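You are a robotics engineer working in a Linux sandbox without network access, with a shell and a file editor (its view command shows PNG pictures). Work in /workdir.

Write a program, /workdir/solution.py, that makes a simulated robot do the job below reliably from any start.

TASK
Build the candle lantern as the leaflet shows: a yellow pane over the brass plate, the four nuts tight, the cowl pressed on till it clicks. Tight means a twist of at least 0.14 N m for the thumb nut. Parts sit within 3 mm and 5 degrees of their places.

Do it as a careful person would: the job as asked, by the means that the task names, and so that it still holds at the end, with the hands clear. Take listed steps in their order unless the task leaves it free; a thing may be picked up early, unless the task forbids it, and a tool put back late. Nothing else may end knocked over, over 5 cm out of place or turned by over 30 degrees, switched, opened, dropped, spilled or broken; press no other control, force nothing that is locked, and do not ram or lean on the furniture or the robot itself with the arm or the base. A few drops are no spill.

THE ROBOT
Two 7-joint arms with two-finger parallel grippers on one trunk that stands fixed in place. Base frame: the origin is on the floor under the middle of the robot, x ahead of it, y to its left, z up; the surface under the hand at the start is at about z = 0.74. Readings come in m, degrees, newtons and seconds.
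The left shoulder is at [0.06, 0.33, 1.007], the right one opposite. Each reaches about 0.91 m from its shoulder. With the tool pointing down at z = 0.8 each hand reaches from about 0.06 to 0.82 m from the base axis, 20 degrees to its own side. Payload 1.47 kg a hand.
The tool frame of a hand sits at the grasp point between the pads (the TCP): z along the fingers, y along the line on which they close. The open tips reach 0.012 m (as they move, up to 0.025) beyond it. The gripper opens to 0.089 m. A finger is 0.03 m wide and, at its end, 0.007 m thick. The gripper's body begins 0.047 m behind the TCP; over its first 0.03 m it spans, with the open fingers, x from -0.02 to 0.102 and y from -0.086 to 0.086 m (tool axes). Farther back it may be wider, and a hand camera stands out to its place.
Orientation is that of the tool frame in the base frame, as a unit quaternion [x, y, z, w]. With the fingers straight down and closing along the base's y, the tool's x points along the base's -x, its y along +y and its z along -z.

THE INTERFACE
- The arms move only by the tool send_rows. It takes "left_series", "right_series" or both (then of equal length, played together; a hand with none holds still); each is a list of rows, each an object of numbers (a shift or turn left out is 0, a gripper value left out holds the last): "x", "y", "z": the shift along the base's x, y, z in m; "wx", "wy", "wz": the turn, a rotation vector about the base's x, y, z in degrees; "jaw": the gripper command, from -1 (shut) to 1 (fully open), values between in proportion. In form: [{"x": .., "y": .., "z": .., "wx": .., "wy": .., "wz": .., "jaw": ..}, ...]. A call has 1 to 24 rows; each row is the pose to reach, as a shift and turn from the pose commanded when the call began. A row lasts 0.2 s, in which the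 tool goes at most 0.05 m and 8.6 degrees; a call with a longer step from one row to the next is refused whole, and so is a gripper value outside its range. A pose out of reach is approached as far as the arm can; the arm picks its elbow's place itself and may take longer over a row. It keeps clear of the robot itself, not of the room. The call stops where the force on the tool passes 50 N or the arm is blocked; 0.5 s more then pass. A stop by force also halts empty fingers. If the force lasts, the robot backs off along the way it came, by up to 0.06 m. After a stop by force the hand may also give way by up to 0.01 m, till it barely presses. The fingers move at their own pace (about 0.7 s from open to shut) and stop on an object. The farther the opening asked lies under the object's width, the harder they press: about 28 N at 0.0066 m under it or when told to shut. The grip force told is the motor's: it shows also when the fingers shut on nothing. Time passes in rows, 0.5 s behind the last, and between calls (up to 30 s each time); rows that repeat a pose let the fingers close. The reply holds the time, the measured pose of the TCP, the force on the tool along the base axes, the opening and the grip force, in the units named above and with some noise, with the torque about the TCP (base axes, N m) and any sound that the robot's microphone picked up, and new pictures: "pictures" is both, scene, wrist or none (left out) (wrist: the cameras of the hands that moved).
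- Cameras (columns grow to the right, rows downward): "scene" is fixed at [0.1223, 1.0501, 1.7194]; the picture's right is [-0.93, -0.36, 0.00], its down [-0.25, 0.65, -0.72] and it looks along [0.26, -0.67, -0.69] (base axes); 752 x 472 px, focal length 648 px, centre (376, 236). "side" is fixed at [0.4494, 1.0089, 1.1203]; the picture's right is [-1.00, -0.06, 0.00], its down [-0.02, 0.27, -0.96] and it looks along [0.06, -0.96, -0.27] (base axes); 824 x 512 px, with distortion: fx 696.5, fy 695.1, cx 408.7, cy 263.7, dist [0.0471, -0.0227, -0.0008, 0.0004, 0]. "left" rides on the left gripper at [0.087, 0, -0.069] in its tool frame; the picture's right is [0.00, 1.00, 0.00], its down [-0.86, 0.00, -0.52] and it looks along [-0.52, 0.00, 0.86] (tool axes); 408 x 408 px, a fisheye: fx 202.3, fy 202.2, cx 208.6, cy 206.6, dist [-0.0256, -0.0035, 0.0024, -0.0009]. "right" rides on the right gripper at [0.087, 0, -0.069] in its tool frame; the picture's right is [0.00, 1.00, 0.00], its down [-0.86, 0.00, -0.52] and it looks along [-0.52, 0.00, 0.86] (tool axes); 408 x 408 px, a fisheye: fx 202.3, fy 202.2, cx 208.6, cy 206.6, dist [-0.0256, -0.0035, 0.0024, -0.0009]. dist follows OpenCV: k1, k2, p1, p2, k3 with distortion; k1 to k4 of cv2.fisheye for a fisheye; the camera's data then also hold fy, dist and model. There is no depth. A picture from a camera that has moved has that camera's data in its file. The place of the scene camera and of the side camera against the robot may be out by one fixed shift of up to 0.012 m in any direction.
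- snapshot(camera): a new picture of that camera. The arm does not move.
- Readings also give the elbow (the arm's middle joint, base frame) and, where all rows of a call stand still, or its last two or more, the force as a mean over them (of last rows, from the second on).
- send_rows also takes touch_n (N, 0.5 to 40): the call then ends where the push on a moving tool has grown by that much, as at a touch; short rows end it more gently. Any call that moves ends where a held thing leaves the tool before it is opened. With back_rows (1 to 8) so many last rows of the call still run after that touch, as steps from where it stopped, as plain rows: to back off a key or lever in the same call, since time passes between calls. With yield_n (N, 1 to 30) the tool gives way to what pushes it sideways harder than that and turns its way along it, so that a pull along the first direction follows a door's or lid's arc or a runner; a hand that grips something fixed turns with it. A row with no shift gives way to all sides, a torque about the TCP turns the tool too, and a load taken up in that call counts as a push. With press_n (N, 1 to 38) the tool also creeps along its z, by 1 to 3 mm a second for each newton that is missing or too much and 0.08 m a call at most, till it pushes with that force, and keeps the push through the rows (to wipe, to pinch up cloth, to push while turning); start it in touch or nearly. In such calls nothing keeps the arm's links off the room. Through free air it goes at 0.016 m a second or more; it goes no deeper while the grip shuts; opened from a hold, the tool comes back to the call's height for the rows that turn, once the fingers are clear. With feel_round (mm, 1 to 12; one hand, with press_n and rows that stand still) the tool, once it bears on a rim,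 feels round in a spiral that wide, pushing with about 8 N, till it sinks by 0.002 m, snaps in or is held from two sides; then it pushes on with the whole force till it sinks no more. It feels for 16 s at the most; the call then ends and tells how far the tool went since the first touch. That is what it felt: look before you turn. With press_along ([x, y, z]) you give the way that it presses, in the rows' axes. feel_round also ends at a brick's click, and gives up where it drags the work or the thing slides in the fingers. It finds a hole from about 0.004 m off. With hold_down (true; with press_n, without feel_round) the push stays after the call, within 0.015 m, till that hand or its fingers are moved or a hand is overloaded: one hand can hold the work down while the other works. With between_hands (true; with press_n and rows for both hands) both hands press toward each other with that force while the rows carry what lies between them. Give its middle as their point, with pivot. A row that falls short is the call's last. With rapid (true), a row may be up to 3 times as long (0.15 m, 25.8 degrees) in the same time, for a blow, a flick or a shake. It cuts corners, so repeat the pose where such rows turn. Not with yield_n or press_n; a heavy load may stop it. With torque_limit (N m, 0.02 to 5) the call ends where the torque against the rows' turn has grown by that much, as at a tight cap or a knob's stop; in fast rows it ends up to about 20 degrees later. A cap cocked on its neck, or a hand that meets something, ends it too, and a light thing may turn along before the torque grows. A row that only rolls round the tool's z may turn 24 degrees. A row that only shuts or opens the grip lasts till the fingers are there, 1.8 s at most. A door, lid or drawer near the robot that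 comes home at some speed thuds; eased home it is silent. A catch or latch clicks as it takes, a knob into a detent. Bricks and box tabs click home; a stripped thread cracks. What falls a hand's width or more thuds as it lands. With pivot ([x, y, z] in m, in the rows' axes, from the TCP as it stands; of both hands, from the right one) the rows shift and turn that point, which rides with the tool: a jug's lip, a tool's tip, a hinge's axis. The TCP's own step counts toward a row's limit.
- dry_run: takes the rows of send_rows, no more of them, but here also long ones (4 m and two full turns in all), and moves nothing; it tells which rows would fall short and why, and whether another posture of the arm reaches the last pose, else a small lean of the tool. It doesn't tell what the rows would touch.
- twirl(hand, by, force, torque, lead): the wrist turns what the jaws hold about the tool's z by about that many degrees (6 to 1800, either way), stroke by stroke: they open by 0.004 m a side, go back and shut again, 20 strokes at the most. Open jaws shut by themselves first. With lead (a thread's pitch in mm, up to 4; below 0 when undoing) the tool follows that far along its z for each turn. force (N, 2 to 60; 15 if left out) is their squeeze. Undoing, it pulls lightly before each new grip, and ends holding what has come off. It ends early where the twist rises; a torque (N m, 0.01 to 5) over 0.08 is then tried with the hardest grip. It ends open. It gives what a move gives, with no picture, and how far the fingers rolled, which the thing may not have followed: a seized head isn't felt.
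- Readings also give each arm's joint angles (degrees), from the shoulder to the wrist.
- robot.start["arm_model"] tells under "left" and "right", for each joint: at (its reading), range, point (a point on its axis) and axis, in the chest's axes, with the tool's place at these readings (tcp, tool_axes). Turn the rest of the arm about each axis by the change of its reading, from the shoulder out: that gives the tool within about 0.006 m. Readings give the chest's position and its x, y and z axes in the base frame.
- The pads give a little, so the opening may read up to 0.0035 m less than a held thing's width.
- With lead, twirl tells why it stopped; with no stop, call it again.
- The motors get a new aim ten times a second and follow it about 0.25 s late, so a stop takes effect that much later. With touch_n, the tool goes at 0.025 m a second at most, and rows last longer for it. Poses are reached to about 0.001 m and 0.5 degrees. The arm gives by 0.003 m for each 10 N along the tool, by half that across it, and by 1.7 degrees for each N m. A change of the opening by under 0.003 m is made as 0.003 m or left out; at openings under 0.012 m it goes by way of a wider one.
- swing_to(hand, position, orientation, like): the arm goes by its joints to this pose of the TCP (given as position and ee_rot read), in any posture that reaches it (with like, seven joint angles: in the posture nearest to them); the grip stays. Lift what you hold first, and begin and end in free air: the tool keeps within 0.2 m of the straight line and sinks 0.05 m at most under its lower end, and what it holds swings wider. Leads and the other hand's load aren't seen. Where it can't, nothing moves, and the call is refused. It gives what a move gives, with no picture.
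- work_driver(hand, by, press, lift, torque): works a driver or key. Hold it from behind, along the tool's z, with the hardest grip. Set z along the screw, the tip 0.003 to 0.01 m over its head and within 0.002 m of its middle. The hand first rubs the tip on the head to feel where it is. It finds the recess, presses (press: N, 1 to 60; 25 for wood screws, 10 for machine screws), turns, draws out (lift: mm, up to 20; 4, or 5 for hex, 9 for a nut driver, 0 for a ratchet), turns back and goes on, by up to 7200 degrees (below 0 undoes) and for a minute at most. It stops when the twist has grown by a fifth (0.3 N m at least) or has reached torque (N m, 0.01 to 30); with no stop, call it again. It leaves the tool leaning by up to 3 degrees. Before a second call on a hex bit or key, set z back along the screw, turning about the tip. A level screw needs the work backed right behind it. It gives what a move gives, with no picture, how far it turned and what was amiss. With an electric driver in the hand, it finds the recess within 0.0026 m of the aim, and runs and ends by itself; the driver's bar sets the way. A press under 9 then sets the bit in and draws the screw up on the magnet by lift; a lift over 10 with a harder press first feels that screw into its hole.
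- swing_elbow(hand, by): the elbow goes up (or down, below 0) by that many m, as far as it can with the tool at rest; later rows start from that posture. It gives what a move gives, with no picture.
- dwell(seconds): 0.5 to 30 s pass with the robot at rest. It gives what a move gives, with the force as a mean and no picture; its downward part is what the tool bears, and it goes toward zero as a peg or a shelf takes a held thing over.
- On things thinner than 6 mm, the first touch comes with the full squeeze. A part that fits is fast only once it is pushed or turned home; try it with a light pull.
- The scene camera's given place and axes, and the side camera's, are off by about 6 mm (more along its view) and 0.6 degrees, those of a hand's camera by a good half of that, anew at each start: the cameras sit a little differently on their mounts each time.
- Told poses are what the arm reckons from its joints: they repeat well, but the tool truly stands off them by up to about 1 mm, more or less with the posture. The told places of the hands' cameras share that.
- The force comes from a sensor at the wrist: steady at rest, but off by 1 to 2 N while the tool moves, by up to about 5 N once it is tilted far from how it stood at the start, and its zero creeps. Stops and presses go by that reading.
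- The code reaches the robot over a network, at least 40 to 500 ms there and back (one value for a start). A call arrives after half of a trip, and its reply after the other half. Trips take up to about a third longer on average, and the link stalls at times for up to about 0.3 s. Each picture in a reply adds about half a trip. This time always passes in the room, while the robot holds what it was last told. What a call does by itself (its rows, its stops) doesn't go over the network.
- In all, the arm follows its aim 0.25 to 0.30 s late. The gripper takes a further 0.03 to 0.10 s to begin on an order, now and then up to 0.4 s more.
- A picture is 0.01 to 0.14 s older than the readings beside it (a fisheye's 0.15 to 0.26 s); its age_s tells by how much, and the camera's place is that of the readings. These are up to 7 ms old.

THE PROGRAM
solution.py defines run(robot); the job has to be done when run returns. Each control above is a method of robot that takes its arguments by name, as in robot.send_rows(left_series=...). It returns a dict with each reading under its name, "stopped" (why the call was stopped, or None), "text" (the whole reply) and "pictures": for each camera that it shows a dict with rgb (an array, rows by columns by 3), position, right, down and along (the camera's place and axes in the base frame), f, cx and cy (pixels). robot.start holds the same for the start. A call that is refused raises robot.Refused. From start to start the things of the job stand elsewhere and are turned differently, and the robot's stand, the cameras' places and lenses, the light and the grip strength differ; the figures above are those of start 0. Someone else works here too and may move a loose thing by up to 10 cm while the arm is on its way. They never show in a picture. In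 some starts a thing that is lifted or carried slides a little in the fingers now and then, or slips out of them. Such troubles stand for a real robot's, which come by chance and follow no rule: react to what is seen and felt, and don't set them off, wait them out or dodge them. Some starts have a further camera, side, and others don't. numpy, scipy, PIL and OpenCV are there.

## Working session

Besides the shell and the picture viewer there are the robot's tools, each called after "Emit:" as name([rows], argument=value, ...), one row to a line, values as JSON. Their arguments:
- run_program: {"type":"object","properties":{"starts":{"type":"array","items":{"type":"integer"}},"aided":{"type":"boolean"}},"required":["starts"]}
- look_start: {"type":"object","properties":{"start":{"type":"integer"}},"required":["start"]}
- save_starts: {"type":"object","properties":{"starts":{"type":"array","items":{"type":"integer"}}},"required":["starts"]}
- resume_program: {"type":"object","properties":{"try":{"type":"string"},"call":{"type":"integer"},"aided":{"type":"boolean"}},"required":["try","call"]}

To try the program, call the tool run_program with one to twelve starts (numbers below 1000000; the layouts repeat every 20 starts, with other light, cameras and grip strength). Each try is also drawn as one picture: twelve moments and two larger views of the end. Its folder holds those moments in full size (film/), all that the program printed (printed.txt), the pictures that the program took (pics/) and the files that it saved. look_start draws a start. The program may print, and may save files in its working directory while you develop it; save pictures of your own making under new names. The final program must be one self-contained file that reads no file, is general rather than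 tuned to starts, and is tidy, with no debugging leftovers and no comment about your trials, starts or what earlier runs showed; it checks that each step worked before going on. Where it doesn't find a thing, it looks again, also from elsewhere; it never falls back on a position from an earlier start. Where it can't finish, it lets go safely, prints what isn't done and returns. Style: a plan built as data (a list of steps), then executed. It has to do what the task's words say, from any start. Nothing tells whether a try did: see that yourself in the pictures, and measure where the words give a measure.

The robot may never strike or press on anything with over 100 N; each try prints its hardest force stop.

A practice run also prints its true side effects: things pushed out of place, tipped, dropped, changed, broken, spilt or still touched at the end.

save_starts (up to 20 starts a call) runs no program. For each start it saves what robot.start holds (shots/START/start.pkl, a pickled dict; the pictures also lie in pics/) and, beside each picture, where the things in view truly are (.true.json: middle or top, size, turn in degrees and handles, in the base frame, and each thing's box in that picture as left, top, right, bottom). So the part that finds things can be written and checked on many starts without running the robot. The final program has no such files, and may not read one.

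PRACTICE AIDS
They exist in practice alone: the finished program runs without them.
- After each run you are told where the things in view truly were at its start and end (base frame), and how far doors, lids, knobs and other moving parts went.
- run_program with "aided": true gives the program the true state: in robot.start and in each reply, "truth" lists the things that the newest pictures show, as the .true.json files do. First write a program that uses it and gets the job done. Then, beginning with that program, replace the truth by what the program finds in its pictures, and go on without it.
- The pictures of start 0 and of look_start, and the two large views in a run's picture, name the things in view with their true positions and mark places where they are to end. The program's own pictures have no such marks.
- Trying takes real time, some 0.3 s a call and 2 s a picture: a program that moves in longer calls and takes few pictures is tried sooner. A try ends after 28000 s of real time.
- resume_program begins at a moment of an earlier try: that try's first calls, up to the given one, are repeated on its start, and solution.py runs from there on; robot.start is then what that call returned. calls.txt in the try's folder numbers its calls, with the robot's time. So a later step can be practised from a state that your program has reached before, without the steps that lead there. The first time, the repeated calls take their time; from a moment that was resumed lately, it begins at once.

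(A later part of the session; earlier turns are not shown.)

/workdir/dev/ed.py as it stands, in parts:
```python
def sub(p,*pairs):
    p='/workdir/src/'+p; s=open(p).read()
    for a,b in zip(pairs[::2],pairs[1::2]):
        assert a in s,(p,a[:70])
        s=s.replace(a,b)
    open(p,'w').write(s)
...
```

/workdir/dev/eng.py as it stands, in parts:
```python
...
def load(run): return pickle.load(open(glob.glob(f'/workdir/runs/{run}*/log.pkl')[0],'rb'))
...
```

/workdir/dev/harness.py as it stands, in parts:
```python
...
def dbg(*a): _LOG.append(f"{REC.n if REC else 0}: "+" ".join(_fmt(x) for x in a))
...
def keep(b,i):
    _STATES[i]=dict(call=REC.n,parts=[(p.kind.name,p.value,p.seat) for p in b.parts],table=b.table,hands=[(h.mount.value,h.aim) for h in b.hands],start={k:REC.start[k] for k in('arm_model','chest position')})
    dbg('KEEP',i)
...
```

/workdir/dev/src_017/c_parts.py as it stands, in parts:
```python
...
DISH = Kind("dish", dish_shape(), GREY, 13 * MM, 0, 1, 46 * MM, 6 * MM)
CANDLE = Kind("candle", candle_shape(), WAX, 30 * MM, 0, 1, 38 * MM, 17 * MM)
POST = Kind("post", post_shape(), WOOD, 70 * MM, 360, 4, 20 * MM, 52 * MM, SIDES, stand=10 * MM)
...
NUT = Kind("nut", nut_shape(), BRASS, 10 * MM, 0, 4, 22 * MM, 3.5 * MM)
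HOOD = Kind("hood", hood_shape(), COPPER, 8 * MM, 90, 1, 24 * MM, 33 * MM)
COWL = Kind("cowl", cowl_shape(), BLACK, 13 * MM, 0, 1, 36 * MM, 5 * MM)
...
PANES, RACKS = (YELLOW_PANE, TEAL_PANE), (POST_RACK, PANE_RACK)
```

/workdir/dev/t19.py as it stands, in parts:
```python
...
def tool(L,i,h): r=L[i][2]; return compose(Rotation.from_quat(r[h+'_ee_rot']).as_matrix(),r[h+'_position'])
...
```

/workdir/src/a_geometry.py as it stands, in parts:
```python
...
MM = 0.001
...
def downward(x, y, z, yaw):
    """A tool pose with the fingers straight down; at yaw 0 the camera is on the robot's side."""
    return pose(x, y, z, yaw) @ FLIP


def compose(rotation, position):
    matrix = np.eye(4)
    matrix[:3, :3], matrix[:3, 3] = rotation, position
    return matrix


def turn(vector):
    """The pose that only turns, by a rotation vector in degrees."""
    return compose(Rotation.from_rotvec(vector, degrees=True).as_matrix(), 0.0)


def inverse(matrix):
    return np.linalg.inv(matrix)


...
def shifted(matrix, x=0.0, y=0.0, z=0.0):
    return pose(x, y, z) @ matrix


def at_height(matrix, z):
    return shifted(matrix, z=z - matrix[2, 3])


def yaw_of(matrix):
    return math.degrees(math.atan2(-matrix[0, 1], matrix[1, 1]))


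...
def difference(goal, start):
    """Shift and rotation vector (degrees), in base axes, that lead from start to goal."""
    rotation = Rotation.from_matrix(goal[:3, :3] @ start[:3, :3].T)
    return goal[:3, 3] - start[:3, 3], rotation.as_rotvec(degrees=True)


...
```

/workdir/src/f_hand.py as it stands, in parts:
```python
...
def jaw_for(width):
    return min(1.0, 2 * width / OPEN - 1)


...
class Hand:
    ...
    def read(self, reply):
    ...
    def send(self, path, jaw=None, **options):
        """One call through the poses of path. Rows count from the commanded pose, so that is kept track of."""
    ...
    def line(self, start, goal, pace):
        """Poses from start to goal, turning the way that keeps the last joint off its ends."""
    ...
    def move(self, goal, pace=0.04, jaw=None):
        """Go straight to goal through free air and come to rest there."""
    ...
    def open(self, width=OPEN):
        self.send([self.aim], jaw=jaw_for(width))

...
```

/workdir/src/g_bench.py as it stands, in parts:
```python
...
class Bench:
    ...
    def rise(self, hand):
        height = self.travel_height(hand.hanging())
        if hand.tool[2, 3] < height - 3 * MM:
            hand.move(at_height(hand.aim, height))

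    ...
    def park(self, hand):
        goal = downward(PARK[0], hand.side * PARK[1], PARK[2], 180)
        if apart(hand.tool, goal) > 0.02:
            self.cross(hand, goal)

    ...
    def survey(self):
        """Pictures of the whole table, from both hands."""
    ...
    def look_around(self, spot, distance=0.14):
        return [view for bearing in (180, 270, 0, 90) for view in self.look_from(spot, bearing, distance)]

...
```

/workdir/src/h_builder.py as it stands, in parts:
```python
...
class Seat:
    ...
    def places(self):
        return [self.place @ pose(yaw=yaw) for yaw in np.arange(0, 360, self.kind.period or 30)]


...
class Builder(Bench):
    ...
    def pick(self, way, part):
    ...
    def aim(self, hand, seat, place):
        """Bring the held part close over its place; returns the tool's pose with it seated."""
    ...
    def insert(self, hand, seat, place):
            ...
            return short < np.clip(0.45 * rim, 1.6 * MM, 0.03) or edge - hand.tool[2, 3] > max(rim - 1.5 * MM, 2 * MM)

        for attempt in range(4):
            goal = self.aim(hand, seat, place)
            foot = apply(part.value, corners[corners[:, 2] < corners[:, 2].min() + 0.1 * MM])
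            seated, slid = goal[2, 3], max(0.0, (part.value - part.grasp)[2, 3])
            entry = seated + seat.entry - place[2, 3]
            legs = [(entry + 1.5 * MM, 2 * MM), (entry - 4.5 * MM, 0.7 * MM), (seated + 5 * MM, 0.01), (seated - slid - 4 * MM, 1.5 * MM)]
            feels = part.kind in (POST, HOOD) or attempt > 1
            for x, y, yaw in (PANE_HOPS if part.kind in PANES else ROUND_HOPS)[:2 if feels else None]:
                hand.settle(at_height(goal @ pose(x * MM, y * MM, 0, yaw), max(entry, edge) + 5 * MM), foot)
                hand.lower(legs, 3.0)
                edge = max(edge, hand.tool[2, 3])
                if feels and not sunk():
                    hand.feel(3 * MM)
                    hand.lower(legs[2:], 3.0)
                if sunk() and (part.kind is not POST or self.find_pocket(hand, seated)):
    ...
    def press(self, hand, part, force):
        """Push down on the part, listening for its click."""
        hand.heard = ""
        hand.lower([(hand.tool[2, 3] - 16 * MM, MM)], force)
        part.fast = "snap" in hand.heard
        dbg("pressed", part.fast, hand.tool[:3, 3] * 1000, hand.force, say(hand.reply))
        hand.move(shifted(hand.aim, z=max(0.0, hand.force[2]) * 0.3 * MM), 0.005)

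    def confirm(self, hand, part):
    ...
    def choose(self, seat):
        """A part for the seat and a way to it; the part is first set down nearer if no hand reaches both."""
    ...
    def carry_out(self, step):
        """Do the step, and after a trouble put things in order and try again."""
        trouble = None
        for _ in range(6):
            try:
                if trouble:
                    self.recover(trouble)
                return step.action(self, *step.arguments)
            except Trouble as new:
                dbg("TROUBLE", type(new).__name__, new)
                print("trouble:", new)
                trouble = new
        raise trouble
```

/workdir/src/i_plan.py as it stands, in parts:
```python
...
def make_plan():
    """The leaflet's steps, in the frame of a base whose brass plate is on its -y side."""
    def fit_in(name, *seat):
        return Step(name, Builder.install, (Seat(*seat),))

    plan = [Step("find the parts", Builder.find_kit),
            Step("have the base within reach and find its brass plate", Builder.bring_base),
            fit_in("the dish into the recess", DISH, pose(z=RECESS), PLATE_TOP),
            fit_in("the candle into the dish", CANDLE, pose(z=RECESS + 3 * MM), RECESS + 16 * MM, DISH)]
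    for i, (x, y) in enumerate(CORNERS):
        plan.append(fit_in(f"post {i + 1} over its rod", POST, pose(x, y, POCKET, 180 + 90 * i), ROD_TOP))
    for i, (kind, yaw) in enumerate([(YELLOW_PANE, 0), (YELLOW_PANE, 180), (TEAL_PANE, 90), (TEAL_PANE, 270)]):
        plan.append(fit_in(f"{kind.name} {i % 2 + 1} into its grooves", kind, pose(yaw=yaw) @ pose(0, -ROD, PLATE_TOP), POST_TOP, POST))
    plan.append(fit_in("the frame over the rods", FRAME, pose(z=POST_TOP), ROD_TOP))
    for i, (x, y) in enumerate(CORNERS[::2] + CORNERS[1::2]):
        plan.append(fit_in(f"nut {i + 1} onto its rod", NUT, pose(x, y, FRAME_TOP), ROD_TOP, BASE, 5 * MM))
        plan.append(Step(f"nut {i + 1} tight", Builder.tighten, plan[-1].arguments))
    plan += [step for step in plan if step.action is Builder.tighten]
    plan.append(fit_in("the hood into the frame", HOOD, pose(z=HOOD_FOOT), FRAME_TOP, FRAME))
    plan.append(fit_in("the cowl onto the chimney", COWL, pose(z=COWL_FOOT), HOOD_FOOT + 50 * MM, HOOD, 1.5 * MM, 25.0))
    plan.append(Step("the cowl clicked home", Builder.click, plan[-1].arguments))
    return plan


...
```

```bash
cd /workdir && cat dev/mk.py dev/harness.py dev/ed.py dev/eng.py dev/t22.py dev/t17.py dev/x1.py dev/sum.py dev/lg.sh dev/show.py dev/crop.py dev/t25.py
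```

```text
"""mk.py body [run key]: build solution.py from src + dev/body, optionally resuming from a kept state"""
import sys,glob,pickle,base64
s=''.join(open(f).read() for f in sorted(glob.glob('/workdir/src/*.py')))
if sys.argv[1]!='-': s+=open(f'/workdir/dev/{sys.argv[1]}.py').read()
s+=open('/workdir/dev/harness.py').read()
if len(sys.argv)>2:
    d=glob.glob(f'/workdir/runs/{sys.argv[2]}*/')[0]; st=pickle.load(open(d+'states.pkl','rb'))[int(sys.argv[3])]; st['step']=int(sys.argv[3])
    s+=f"\nimport base64\nSTATE=_pk.loads(base64.b64decode({base64.b64encode(pickle.dumps(st))!r}))\n"; print('resume',d,'call',st['call'])
open('/workdir/solution.py','w').write(s); compile(s,'s','exec')

import pickle as _pk, time as _tm, traceback as _tb
S6=np.array([1e3,1e3,1e3,57.3,57.3,57.3])
_LOG=[]
def _fmt(a):
    if isinstance(a,Body):
        return f"[{getattr(getattr(a,'kind',None),'name','')} {(a.value[:3,3]*1000).round(2)} yaw {yaw_of(a.value):.2f} n {(a.value[:2,2]*57.3).round(2)} sup {a.support:.2f}/{a.count}]"
    if isinstance(a,float): return f"{a:.4g}"
    return str(a)
def dbg(*a): _LOG.append(f"{REC.n if REC else 0}: "+" ".join(_fmt(x) for x in a))
def say(r): return [l for l in r['text'].split('\n') if not l.startswith(('left_','right_','chest','t:')) and 'joints allow' not in l]
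_STATES={}
def keep(b,i):
    _STATES[i]=dict(call=REC.n,parts=[(p.kind.name,p.value,p.seat) for p in b.parts],table=b.table,hands=[(h.mount.value,h.aim) for h in b.hands],start={k:REC.start[k] for k in('arm_model','chest position')})
    dbg('KEEP',i)
def restore(b,st):
    K={k.name:k for k in globals().values() if isinstance(k,Kind)}
    b.parts=[]; b.table=st['table']
    for n,v,seat in st['parts']: p=Part(K[n],v); p.seat=seat; b.parts.append(p)
    b.base=next(p for p in b.parts if p.kind is BASE)
    for h,(m,aim,*_) in zip(b.hands,st['hands']): h.mount.value=m; h.aim=aim
class _Rec:
    def __init__(s,r): s.r=r; s.start=r.start; s.Refused=r.Refused; s.log=[('start',{},r.start)]; s.n=0
    def __getattr__(s,k):
        f=getattr(s.r,k)
        def g(**kw):
            s.n+=1
            try: r=f(**kw)
            except s.Refused as e:
                s.log.append((k,kw,('refused',str(e)))); raise
            s.log.append((k,kw,r)); return r
        return g
_run=run
STATE=None
REC=None
def run(robot):
    global REC
    np.set_printoptions(suppress=True,precision=2,linewidth=200)
    REC=_Rec(robot); t=_tm.time()
    if STATE: REC.start={**STATE['start'],**REC.start}; REC.n=STATE['call']; REC.log=[('start',{},REC.start)]*(REC.n+1)
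    try: _run(REC)
    except Exception: print(_tb.format_exc()[-700:])
    finally:
        _pk.dump(REC.log,open('log.pkl','wb')); _pk.dump(_STATES,open('states.pkl','wb')); open('dbg.txt','w').write("\n".join(_LOG)+"\n"); print('SLID',sum('SLID' in l for l in _LOG),'hops',sum('lowered' in l for l in _LOG),'calls',REC.n,'real',round(_tm.time()-t),'cpu',round(_tm.process_time()))
def sub(p,*pairs):
    p='/workdir/src/'+p; s=open(p).read()
    for a,b in zip(pairs[::2],pairs[1::2]):
        assert a in s,(p,a[:70])
        s=s.replace(a,b)
    open(p,'w').write(s)
def between(p,a,b,new):
    p='/workdir/src/'+p; s=open(p).read(); i=s.index(a); j=s.index(b,i+1) if b else len(s)
    open(p,'w').write(s[:i]+new+s[j:])
import pickle,json,glob,sys,time
def dbg(*a): pass
S6=None
for f in sorted(glob.glob('/workdir/src/*.py')): exec(open(f).read())
S6=np.array([1e3,1e3,1e3,57.3,57.3,57.3])
np.set_printoptions(suppress=True,precision=2,linewidth=200)
def load(run): return pickle.load(open(glob.glob(f'/workdir/runs/{run}*/log.pkl')[0],'rb'))
def logview(L,i,mount,hand=None):
    r=L[i][2]; hand=hand or [h for h in r['pictures'] if h in('left','right')][0]; p=r['pictures'][hand]
    j=i
    while hand+'_position' not in L[j][2]: j-=1
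    axes=Rotation.from_matrix(np.c_[p['right'],p['down'],p['along']]).as_matrix()
    return View(p,compose(axes@MOUNT[:3,:3].T,L[j][2][hand+'_position']),mount[hand] if isinstance(mount,dict) else mount,L[j][2][hand+'_finger_gap'])
def raw(L,i,box=None,size=500):
    r=L[i][2]; im=np.asarray(list(r['pictures'].values())[0]['rgb'])[:,:,::-1]
    if box: im=im[box[1]-box[2]:box[1]+box[2],box[0]-box[2]:box[0]+box[2]]
    im=cv2.resize(im,(size,size),interpolation=cv2.INTER_CUBIC); cv2.putText(im,str(i),(5,20),0,0.6,(255,255,255),2); return im
def draw(view,bodies,others=(),k=3,crop=True,size=None):
    im=cv2.resize(view.rgb[:,:,::-1],None,fx=k,fy=k,interpolation=cv2.INTER_CUBIC).clip(0,255).astype(np.uint8); allp=[]
    for e in edges_of(view,bodies,others):
        px=e.locate()[1]; allp.append(px)
        for p,b in zip(px,e.border):
            q=np.round((p+0.5)*k-0.5).astype(int); cv2.circle(im,(int(q[0]),int(q[1])),0 if k<5 else 1,(0,255,0) if b else (255,255,0),-1)
    if crop and allp:
        a=np.vstack(allp); c=(a.min(0)+a.max(0))/2; r=(a.max(0)-a.min(0)).max()/2+8
        x0,y0=np.maximum((c-r)*k,0).astype(int); im=im[y0:y0+int(2*r*k),x0:x0+int(2*r*k)]
    return cv2.resize(im,(size,size),interpolation=cv2.INTER_CUBIC) if size else im
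def sheet(ims,cols,name='a'):
    h=max(i.shape[0] for i in ims); w=max(i.shape[1] for i in ims); rows=-(-len(ims)//cols)
    S=np.zeros((rows*h,cols*w,3),np.uint8)
    for n,i in enumerate(ims): S[n//cols*h:n//cols*h+i.shape[0],n%cols*w:n%cols*w+i.shape[1]]=i
    cv2.imwrite(f'/workdir/dev/{name}.png',S)
KINDS={k.name:k for k in list(globals().values()) if isinstance(k,Kind)}
def states(run): return pickle.load(open(glob.glob(f'/workdir/runs/{run}*/states.pkl')[0],'rb'))
def _fmt(a):
    if isinstance(a,Body):
        return f"[{getattr(getattr(a,'kind',None),'name','')} {(a.value[:3,3]*1000).round(2)} yaw {yaw_of(a.value):.2f} n {(a.value[:2,2]*57.3).round(2)} sup {a.support:.2f}/{a.count}]"
    if isinstance(a,float): return f"{a:.4g}"
    return str(a)
def show(*a): print(" ".join(_fmt(x) for x in a))
TN={'lantern base':'base','candle dish':'dish','stub candle':'candle','grooved post':'post','yellow pane':'yellow pane','teal pane':'teal pane','top frame':'frame','copper hood':'hood','thumb nut':'nut'}
def truth(start):
    out={}
    for f in glob.glob(f'/workdir/shots/{start%20}/pics/*.true.json'):
        for t in json.load(open(f))['things']:
            if t['name'] in TN: out[(t['name'],*t['centre'])]=(KINDS[TN[t['name']]],pose(*t['centre'][:2],t['foot_top_z'][0],t['yaw']))
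    return list(out.values())
def survey_views(d):
    L=pickle.load(open(d+'/log.pkl','rb')); M={h:Unknown(MOUNT,4*MM,0.4) for h in('left','right')}
    return [logview(L,i,M) for i in range(1,len(L)) if L[i][0]=='snapshot'],M
SURVEYS=sorted(glob.glob('/workdir/runs/013_*')+glob.glob('/workdir/runs/006_*'))
def startof(d): return int(d.split('start')[-1])
exec(open('/workdir/dev/eng.py').read())
def builder(run,k):
    S=states(run)[k]; b=Builder.__new__(Builder); b.parts=[]
    for n,v,seat in S['parts']: p=Part(KINDS[n],v); p.seat=seat; b.parts.append(p)
    b.base=next(p for p in b.parts if p.kind is BASE); return b,{h:Unknown(m[0],4*MM,0.4) for h,m in zip(('left','right'),S['hands'])}
if __name__=='__main__':
  ims=[]
  for run,k,i in (('014_start43',3,133),('014_start43',2,85),('014_start40',2,100)):
    L=load(run); b,M=builder(run,k); v=logview(L,i,M); dbg=show
    b.parts=[p for p in b.parts if p.seat is not None]
    p=Part(POST,np.eye(4)); p.held=True; p.grasp=inverse(POST.grips()[0]); dbg=lambda *a:None; b.sight_held(v,p); dbg=show
    b.move_lantern(pose(*b.base.value[:2,3],0.74,yaw_of(b.base.value))); b.sight_lantern([v]); show(offset_from(np.eye(4),v.slack.value)*S6)
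    im=draw(v,b.lantern()+[p],k=6,crop=False); c=(v.project(b.base.middle+[0,0,0.04])*6).astype(int)
    ims.append(cv2.resize(im[max(c[1]-480,0):c[1]+480,max(c[0]-480,0):c[0]+480],(640,640)))
  sheet(ims[:2],2)
exec(open('/workdir/dev/eng.py').read())
exec(open('/workdir/dev/ortho.py').read())
import multiprocessing as mp
cv2.setNumThreads(1)
def one(d):
    global dbg
    L=pickle.load(open(d+'/log.pkl','rb')); M={h:Unknown(MOUNT,4*MM,0.4) for h in('left','right')}
    V=[logview(L,i,M) for i in range(1,min(len(L),40)) if L[i][0]=='snapshot'][:8]; log=[]; dbg=lambda *a: log.append(" ".join(_fmt(x) for x in a))
    class H:
        side=1
        def __init__(s,m): s.mount=m; s.held=None
        def swing(s,g): pass
    b=Bench.__new__(Bench); b.hands=[H(m) for m in M.values()]; b.survey=lambda:V; b.look_from=lambda *a:[]; b.parts=[]; b.overview=V; t=time.time()
    try: b.find_kit(); msg=''
    except Trouble as e: msg=str(e)
    bad=[]; worst=0
    for K,T in truth(startof(d)):
        P=[p for p in b.parts if p.kind is K]; e=min([math.dist(p.value[:3,3],T[:3,3]) for p in P]+[9])*1000; 
        if e>4: bad.append(f"{K.name} {e:.0f}")
        else: worst=max(worst,e)
    cv2.imwrite(f'/tmp/o{startof(d)}.png',ortho(V,b.parts))
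    low=min((p.rating,p.kind.name) for p in b.parts if p.rating)
    return f"{startof(d)} {time.time()-t:.0f}s worst {worst:.1f} low {low[0]:.2f} {low[1]} {msg} {bad or ''} "+(' | '.join(l[10:] for l in log[:10] if 'pane' in l) if bad or len(sys.argv)>1 else '')
D=SURVEYS+sorted(glob.glob('/workdir/runs/014_*'))
if len(sys.argv)>1: D=[d for a in sys.argv[1:] for d in sorted(glob.glob('/workdir/runs/0*_start*')) if (str(startof(d))==a or d.split('/')[-1].startswith(a+'_')) and d.split('/')[-1][:3] not in('015','016')]
with mp.Pool(2) as pool:
    for r in pool.imap(one,D): print(r,flush=True)

def run(robot):
    b=Builder(robot); L,R=b.hands
    for hand in (R,L): hand.swing(downward(0.36, hand.side * 0.44, PARK[2], 180))
    def at(hand,C,lean,yaw,back):
        return pose(*C)@turn([-hand.side*lean,0,0])@downward(0,0,0,yaw)@pose(z=-0.025-back)
    def go(hand,T,tag,jaw=None):
        try: hand.move(T,jaw=jaw)
        except Trouble as e: print(tag,'FAIL',e,say(hand.reply))
        print(tag,hand.name,(np.r_[difference(T,hand.tool)]*S6/[1,1,1,57.3,57.3,57.3]).round(1),np.round(hand.joints),hand.elbow,'roll',round(hand.roll(T)),round(hand.wrist))
    for C in ((0.42,0.0,0.98),(0.38,-0.12,0.95)):
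      for lean,yl,yr in ((45,-90,90),(45,-90,180),(90,90,-90)):
        for h,y in ((L,yl),(R,yr)): go(h,downward(C[0],C[1]+h.side*0.2,1.05,y),'up',jaw_for(0.022))
        for h,y in ((L,yl),(R,yr)): go(h,at(h,C,lean,y,0.06),'near')
        go(L,at(L,C,lean,yl,0.016 if lean<90 else 0.001),'in')
        go(R,at(R,C,lean,yr,0.016 if lean<90 else 0.001),'in')
        print(R.force,L.force)
        for c in('scene','left','right'): robot.snapshot(camera=c)
        for h,y in ((L,yl),(R,yr)): h.move(at(h,C,lean,y,0.08))
"""sum.py RUN [from to]: short account of a run"""
import sys,glob,re
a,b=(int(sys.argv[2]),int(sys.argv[3])) if len(sys.argv)>2 else (0,99999)
for d in sorted(glob.glob(f'/workdir/runs/{sys.argv[1]}*/')):
    out=['\n=== '+d.split('/')[-2]]
    for l in open(d+'dbg.txt'):
        if ': ' not in l: continue
        n,t=l.rstrip().split(': ',1)
        if not n.isdigit() or not a<=int(n)<=b: continue
        t=re.sub(' +',' ',t)
        if t.startswith('lowered'): out.append(f" {float(t.split()[2]):.1f}")
        elif t.startswith('STEP'): w=t.split(); out.append(f"\n{n} {' '.join(w[1:4])} {w[-2][0]} {float(w[-1]):.1f}:")
        elif t.startswith('held SLID'): out.append(f" <slid {t.split()[2]}>")
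        elif re.match('TROUBLE|DROP|twirl|heard|RELAY|gone|LANTERN LOST|pressed|put down|NOTE',t): out.append(f" {{{n} {t[:150]}}}")
    print(''.join(out))
#!/bin/bash
# lg.sh RUN PATTERN [from to]
awk -F: -v a=${3:-0} -v b=${4:-99999} '$1>=a && $1<=b' /workdir/runs/$1*/dbg.txt | grep -E "$2" | sed -E 's/\] \[[-0-9. ]{40,}\]$/]/; s/ +/ /g' | cut -c1-${W:-170}
exec(open('/workdir/dev/eng.py').read())
L=load(sys.argv[1]); box=eval(sys.argv[2]); ids=[int(a) for a in sys.argv[3:]]
ids=[next(j for j in range(i,-1,-1) if isinstance(L[j][2],dict) and L[j][2]['pictures']) for i in ids]
sheet([raw(L,i,box,420) for i in ids],min(3,len(ids)))
"""crop.py RUN x y z radius_m calls...: crops of pictures round a world point"""
exec(open('/workdir/dev/eng.py').read())
def crops(run,p,r,ids,size=300):
    L=load(run); M={h:Unknown(MOUNT,4*MM,0.4) for h in('left','right')}; out=[]
    for i in ids:
        if L[i][0]!='snapshot': continue
        v=logview(L,i,M); c=v.project(np.array(p)); R=int(r/np.linalg.norm(v.eye-p)*202)+4
        if not v.inside(c): continue
        im=cv2.getRectSubPix(v.rgb[:,:,::-1].copy(),(2*R,2*R),tuple(c)).clip(0,255).astype(np.uint8)
        im=cv2.resize(im,(size,size),interpolation=cv2.INTER_CUBIC); cv2.putText(im,f'{run[-2:]}/{i}',(5,20),0,0.6,(255,255,255),2); out.append(im)
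    return out
import pickle,sys,glob,numpy as np
from scipy.spatial.transform import Rotation as R
d=glob.glob(f'/workdir/runs/{sys.argv[1]}*/')[0]
log=pickle.load(open(d+'log.pkl','rb'))
for i in range(int(sys.argv[2]),int(sys.argv[3])+1):
    k,kw,r=log[i]
    if k!='send_rows': print(i,k); continue
    h='left' if 'left_series' in kw else 'right'
    rows=kw[h+'_series']; M=R.from_quat(r[h+'_ee_rot']).as_matrix()
    yaw=np.degrees(np.arctan2(M[1,0],M[0,0]))
    print(i,len(rows),'wz %.1f'%rows[-1]['wz'],{a:b for a,b in kw.items() if 'series' not in a},'t',r['t'],'yaw %.1f'%yaw,'p',np.round(np.array(r[h+'_position'])*1000,1),'F',r[h+'_contact_force'],'T',r[h+'_wrist_torque'],r[h+'_finger_gap'],r[h+'_finger_force'],(r['stopped'] or '')[:18])
if len(sys.argv)>4: print(log[int(sys.argv[4])][2]['text'])
```

```bash
cd /workdir && python - <<'E'
import json,glob
t=json.load(open(glob.glob('shots/1/pics/*scene*.true.json')[0]))
print({k:v for k,v in t.items() if k!='things'})
for x in t['things'][:30]: print({k:v for k,v in x.items() if k!='box'})
E
grep -h "DROP\|LIFT" runs/01[4-8]*/dbg.txt | grep -B1 DROP | grep -v "^--" | sed -E 's/ +/ /g' | paste - - | cut -c1-150; grep -h SLID runs/01[78]*/dbg.txt | sed -E 's/ +/ /g' | cut -c1-140
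```

```text
{'time_s': 0.0}
{'name': 'lantern base', 'centre': [0.718, 0.059, 0.802], 'size': [0.124, 0.124, 0.123], 'yaw': -64.0, 'tilt': 0, 'foot_top_z': [0.74, 0.863]}
{'name': 'candle dish', 'centre': [0.495, 0.025, 0.748], 'size': [0.046, 0.046, 0.016], 'yaw': 112.0, 'tilt': 0, 'foot_top_z': [0.74, 0.756]}
{'name': 'stub candle', 'centre': [0.672, -0.319, 0.762], 'size': [0.038, 0.038, 0.045], 'yaw': -106.0, 'tilt': 0, 'foot_top_z': [0.74, 0.785]}
{'name': 'grooved post', 'centre': [0.472, 0.363, 0.795], 'size': [0.02, 0.02, 0.09], 'yaw': -79.0, 'tilt': 0, 'foot_top_z': [0.75, 0.84]}
{'name': 'yellow pane', 'centre': [0.604, 0.236, 0.791], 'size': [0.079, 0.003, 0.086], 'yaw': -103.0, 'tilt': 0, 'foot_top_z': [0.748, 0.834]}
{'name': 'grooved post', 'centre': [0.482, 0.314, 0.795], 'size': [0.02, 0.02, 0.09], 'yaw': 101.0, 'tilt': 0, 'foot_top_z': [0.75, 0.84]}
{'name': 'teal pane', 'centre': [0.638, 0.227, 0.791], 'size': [0.079, 0.003, 0.086], 'yaw': -103.0, 'tilt': 0, 'foot_top_z': [0.748, 0.834]}
{'name': 'grooved post', 'centre': [0.492, 0.265, 0.795], 'size': [0.02, 0.02, 0.09], 'yaw': 11.0, 'tilt': 0, 'foot_top_z': [0.75, 0.84]}
{'name': 'yellow pane', 'centre': [0.706, 0.211, 0.791], 'size': [0.079, 0.003, 0.086], 'yaw': -103.0, 'tilt': 0, 'foot_top_z': [0.748, 0.834]}
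{'name': 'grooved post', 'centre': [0.502, 0.216, 0.795], 'size': [0.02, 0.02, 0.09], 'yaw': -79.0, 'tilt': 0, 'foot_top_z': [0.75, 0.84]}
{'name': 'teal pane', 'centre': [0.672, 0.219, 0.791], 'size': [0.079, 0.003, 0.086], 'yaw': -103.0, 'tilt': 0, 'foot_top_z': [0.748, 0.834]}
{'name': 'top frame', 'centre': [0.665, -0.138, 0.745], 'size': [0.124, 0.124, 0.01], 'yaw': -67.0, 'tilt': 0, 'foot_top_z': [0.74, 0.75]}
{'name': 'copper hood', 'centre': [0.487, -0.335, 0.765], 'size': [0.07, 0.07, 0.05], 'yaw': -110.0, 'tilt': 0, 'foot_top_z': [0.74, 0.79]}
{'name': 'thumb nut', 'centre': [0.474, -0.204, 0.747], 'size': [0.022, 0.022, 0.014], 'yaw': -60.0, 'tilt': 0, 'foot_top_z': [0.74, 0.754]}
{'name': 'thumb nut', 'centre': [0.534, -0.122, 0.747], 'size': [0.022, 0.022, 0.014], 'yaw': 23.0, 'tilt': 0, 'foot_top_z': [0.74, 0.754]}
{'name': 'thumb nut', 'centre': [0.428, 0.153, 0.747], 'size': [0.022, 0.022, 0.014], 'yaw': -54.0, 'tilt': 0, 'foot_top_z': [0.74, 0.754]}
280: DROP post stopped in row 4 (left hand): the held thing left the tool; the commanded pose is now the measured one 0 [0.32 0.42 0.97] ['heard: thud
173: DROP post stopped in row 2 (right hand): it sank and bears again, or is held from two sides; the commanded pose is now the measured one 0.0201 [ 
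182: DROP yellow pane stopped in row 4 (left hand): the held thing left the tool; the commanded pose is now the measured one 0 [0.47 0.2 0.94] ['stopp
351: DROP nut stopped in row 5 (left hand): the held thing left the tool; the commanded pose is now the measured one 0 [ 0.33 -0.06 0.92] ['stopped in
510: DROP nut stopped in row 12 (left hand): the held thing left the tool; the commanded pose is now the measured one 0 [0.46 0.13 0.93] ['heard: thud
529: DROP nut stopped in row 4 (left hand): the held thing left the tool; the commanded pose is now the measured one 0 [0.44 0.09 0.91] ['stopped in r
693: DROP hood stopped in row 5 (right hand): the held thing left the tool; the commanded pose is now the measured one 0 [ 0.63 -0.25 0.96] ['stopped 
322: DROP frame stopped in row 8 (right hand): the held thing left the tool; the commanded pose is now the measured one 0 [ 0.59 -0. 0.92] ['heard: th
343: DROP frame stopped in row 7 (right hand): the held thing left the tool; the commanded pose is now the measured one 0 [0.56 0.07 0.92] ['stopped i
392: DROP frame 0 [0.47 0.07 0.9 ]	33: LIFT base 77.9 [0.63 0.13 0.85]
35: DROP base 0 [0.63 0.13 0.98]	244: LIFT teal pane 468.8 [0.51 0.36 0.82]
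247: DROP teal pane 0 [0.47 0.22 0.97]	604: LIFT nut 1455 [ 0.32 -0.23 0.77]
606: DROP nut 0 [ 0.32 -0.23 0.93]	945: LIFT hood 2122 [ 0.44 -0.35 0.8 ]
948: DROP hood 0 [ 0.39 -0.11 0.96]	993: LIFT hood 2133 [ 0.49 -0.34 0.8 ]
997: DROP hood 0 [ 0.49 -0.19 0.81]	447: LIFT teal pane 772.7 [0.52 0.36 0.82]
449: DROP teal pane 0 [0.52 0.36 0.97]	364: LIFT nut 787.7 [ 0.39 -0.01 0.77]
365: DROP nut 0 [ 0.39 -0.01 0.79]	723: LIFT nut 1527 [ 0.75 -0.27 0.77]
727: DROP nut 0 [ 0.68 -0.27 0.89]	746: LIFT nut 1574 [ 0.68 -0.27 0.77]
748: DROP nut 0 [ 0.68 -0.27 0.92]	
325: held SLID 5 [-0.28 0.5 4.3 ] [frame [ 0.1 -46.5 30.49] yaw -179.77 n [ 0.49 -0.12] sup 0.86/381]
257: held SLID 6 [0. 0.27 6.72] [teal pane [-0.01 0.27 81.44] yaw -179.72 n [-0.29 0.02] sup 0.81/121]
678: held SLID -3 [ 0.01 0.55 -2.27] [nut [-0.07 0.55 26.57] yaw 150.00 n [0.21 0.01] sup 0.95/40]
681: held SLID -3 [ 0.17 0.48 -2.39] [nut [ 0.08 0.48 26.45] yaw 150.00 n [0.19 0.01] sup 0.83/42]
97: held SLID 20 [ 0.7 0.58 18.78] [candle [ 0.36 0.58 59.79] yaw 150.00 n [0.18 0.02] sup 0.92/103]
100: held SLID 20 [ 0.39 0.6 19.05] [candle [ 0.05 0.6 60.05] yaw 150.00 n [0.06 0.02] sup 0.68/95]
411: held SLID 15 [-0.4 0.26 13.44] [yellow pane [-0.35 0.26 88.58] yaw -179.85 n [0.26 0.01] sup 0.75/129]
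414: held SLID 14 [ 0.08 0.29 12.81] [yellow pane [ 0.13 0.29 87.95] yaw -179.83 n [0.18 0. ] sup 0.85/130]
228: held SLID 3 [0.32 0.52 1.85] [teal pane [ 0.71 0.52 76.45] yaw 179.88 n [0.21 0.06] sup 0.85/138]
231: held SLID 3 [0.14 0.52 1.93] [teal pane [ 0.53 0.52 76.53] yaw 179.88 n [0.27 0.06] sup 0.88/136]
251: held SLID 12 [ 0.3 0.4 11.13] [teal pane [ 0.03 0.4 85.89] yaw -179.82 n [0.33 0.09] sup 0.87/126]
254: held SLID 12 [ 0.15 0.25 11.17] [teal pane [-0.12 0.25 85.93] yaw -179.88 n [0.4 0.04] sup 0.81/124]
141: held SLID 6 [-0.35 0.15 6.27] [post [ 0.06 0.15 84.07] yaw 89.77 n [-0.72 0.13] sup 0.97/78]
211: held SLID 6 [0.6 0.18 6. ] [yellow pane [ 0.25 0.18 80.71] yaw 179.99 n [ 0.3 -0.01] sup 0.98/177]
214: held SLID 6 [0.16 0.13 6.2 ] [yellow pane [-0.18 0.13 80.92] yaw 180.00 n [ 0.41 -0. ] sup 0.90/197]
273: held SLID 5 [0.17 0.3 3.95] [teal pane [ 0.19 0.3 78.59] yaw -179.68 n [-0.21 0.13] sup 0.78/225]
276: held SLID 5 [0.09 0.42 4.05] [teal pane [ 0.1 0.42 78.7 ] yaw -179.44 n [-0.18 0.13] sup 0.65/219]
88: held SLID 6 [-0. 0.23 7.15] [post [ 0.71 0.23 85.02] yaw 0.13 n [-0.57 -0.06] sup 0.64/81]
230: held SLID 8 [0.71 0.06 6.35] [yellow pane [ 0.64 0.06 81.2 ] yaw -179.79 n [0.46 0.04] sup 0.98/172]
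233: held SLID 6 [0.3 0.01 6.46] [yellow pane [ 0.24 0.01 81.3 ] yaw -179.83 n [ 0.6 -0.04] sup 0.91/198]
284: held SLID 24 [-0.29 -0.1 23.94] [yellow pane [-0.35 -0.1 98.78] yaw -179.80 n [0.4 0.01] sup 0.89/209]
332: held SLID 27 [-0.22 -0.24 27.38] [yellow pane [ -0.28 -0.24 102.23] yaw -179.61 n [ 0.29 -0.05] sup 0.90/207]
384: held SLID 12 [ 0.05 0.12 12.95] [teal pane [ 0.01 0.12 87.65] yaw -179.98 n [0. 0.] sup 0.84/182]
387: held SLID 12 [ 0.12 0.02 12.76] [teal pane [ 0.07 0.02 87.45] yaw -179.92 n [ 0.01 -0.06] sup 0.76/193]
205: held SLID -3 [-0.05 0.51 -3.11] [yellow pane [ 0.26 0.51 70.96] yaw -179.93 n [-0.07 0.06] sup 0.86/181]
261: held SLID -3 [ 0.01 0.52 -3.1 ] [yellow pane [ 0.32 0.52 70.98] yaw -179.89 n [-0.09 0.05] sup 0.77/192]
331: held SLID -12 [ 0.03 -0.15 -12.16] [teal pane [-0.38 -0.15 62.48] yaw -179.50 n [ 0.39 -0.02] sup 0.70/157]
334: held SLID -3 [-0.11 0.32 -3.33] [teal pane [-0.52 0.32 71.31] yaw 179.87 n [0.07 0.03] sup 0.59/200]
382: held SLID -5 [ 0.1 0.5 -3.47] [teal pane [-0.31 0.5 71.17] yaw 179.98 n [-0.37 0.08] sup 0.59/182]
428: held SLID -5 [-0.05 0.48 -3.29] [teal pane [-0.46 0.48 71.35] yaw -179.97 n [-0.49 0.07] sup 0.62/179]
301: held SLID 14 [ 0.47 0.28 12.62] [teal pane [ 0.14 0.28 87.47] yaw -179.87 n [0.04 0.06] sup 0.87/128]
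304: held SLID 14 [ 0.16 0.26 12.74] [teal pane [-0.17 0.26 87.59] yaw -179.86 n [-0.09 0.04] sup 0.81/128]
773: held SLID 3 [0.03 0.51 3.71] [nut [ 0.06 0.51 32.7 ] yaw -165.00 n [-0.14 0.01] sup 0.69/42]
```

```bash
cd /workdir && cp -r src src_018 && python - <<'E'
exec(open('dev/ed.py').read())
sub('h_builder.py','''        hand.move(shifted(hand.aim, z=max(0.0, hand.force[2]) * 0.3 * MM), 0.005)
''','''        for _ in range(6):
            if hand.force[2] > 4.0:
                hand.send([shifted(hand.aim, z=hand.force[2] * 0.3 * MM)] * 2)
''',"feels = part.kind in (POST, HOOD) or attempt > 1","feels = part.kind in (POST, HOOD) or (attempt > 1 and part.kind not in PANES)")
sub('i_plan.py',"    plan += [step for step in plan if step.action is Builder.tighten]\n","")
E
cat > dev/x2.py <<'E'

def run(robot):
    b, plan = Builder(robot), make_plan()
    rng=np.random.default_rng(int(abs(robot.start['left_position'][0])*1e5)+int(abs(robot.start['right_position'][1])*1e4))
    k=int(rng.choice([2,2,4,6,8,10,12,13]))
    print('built to',k)
    for i,step in enumerate(plan[:k]):
        keep(b,i); b.carry_out(step)
    for i,step in list(enumerate(plan))[k:]:
        if step.action is not Builder.install: continue
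        seat=step.arguments[0]
        try:
            way,part=b.choose(seat); b.pick(way,part); hand=way.hand
            goal=b.base.value@seat.places()[way.index]@inverse(part.value)
            b.park([h for h in b.hands if h is not hand][0])
            goal=at_height(goal,hand.aim[2,3])
            if seat.kind in (NUT,HOOD,COWL,DISH,CANDLE) and rng.random()<0.75:
                hand.move(shifted(hand.aim,z=0.03)@turn([0,-rng.uniform(35,60),0])); goal=compose(hand.aim[:3,:3],goal[:3,3]+[0,0,0.03])
            path=hand.line(hand.aim,goal,0.04)[:20]; n=int(rng.integers(0,len(path)))
            rows=[dict(zip(("x","y","z","wx","wy","wz"),np.concatenate(difference(g,hand.aim)).tolist())) for g in path[:n+2]]
            for r in rows[n:]: r['jaw']=jaw_for(part.kind.width+0.012)
            hand.held=None; b.parts.remove(part)
            hand.read(robot.send_rows(**{hand.name+'_series':rows+rows[-1:]}))
            hand.move(downward(*hand.tool[:3,3],yaw_of(hand.tool)))
            keep(b,100+i); dbg('NOTE dropped',part.kind.name,hand.tool[:3,3])
            b.look_around(hand.tool[:3,3])
            dbg('NOTE looked')
        except Trouble as e:
            print(step.name,e)
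            for h in b.hands:
                if h.held: b.parts.remove(h.held); h.held=None; h.open()
                b.rise(h)
    keep(b,200); b.survey()
    for hand in b.hands: b.park(hand)
E
python dev/mk.py x2 && echo ok
```

```text
ok
```

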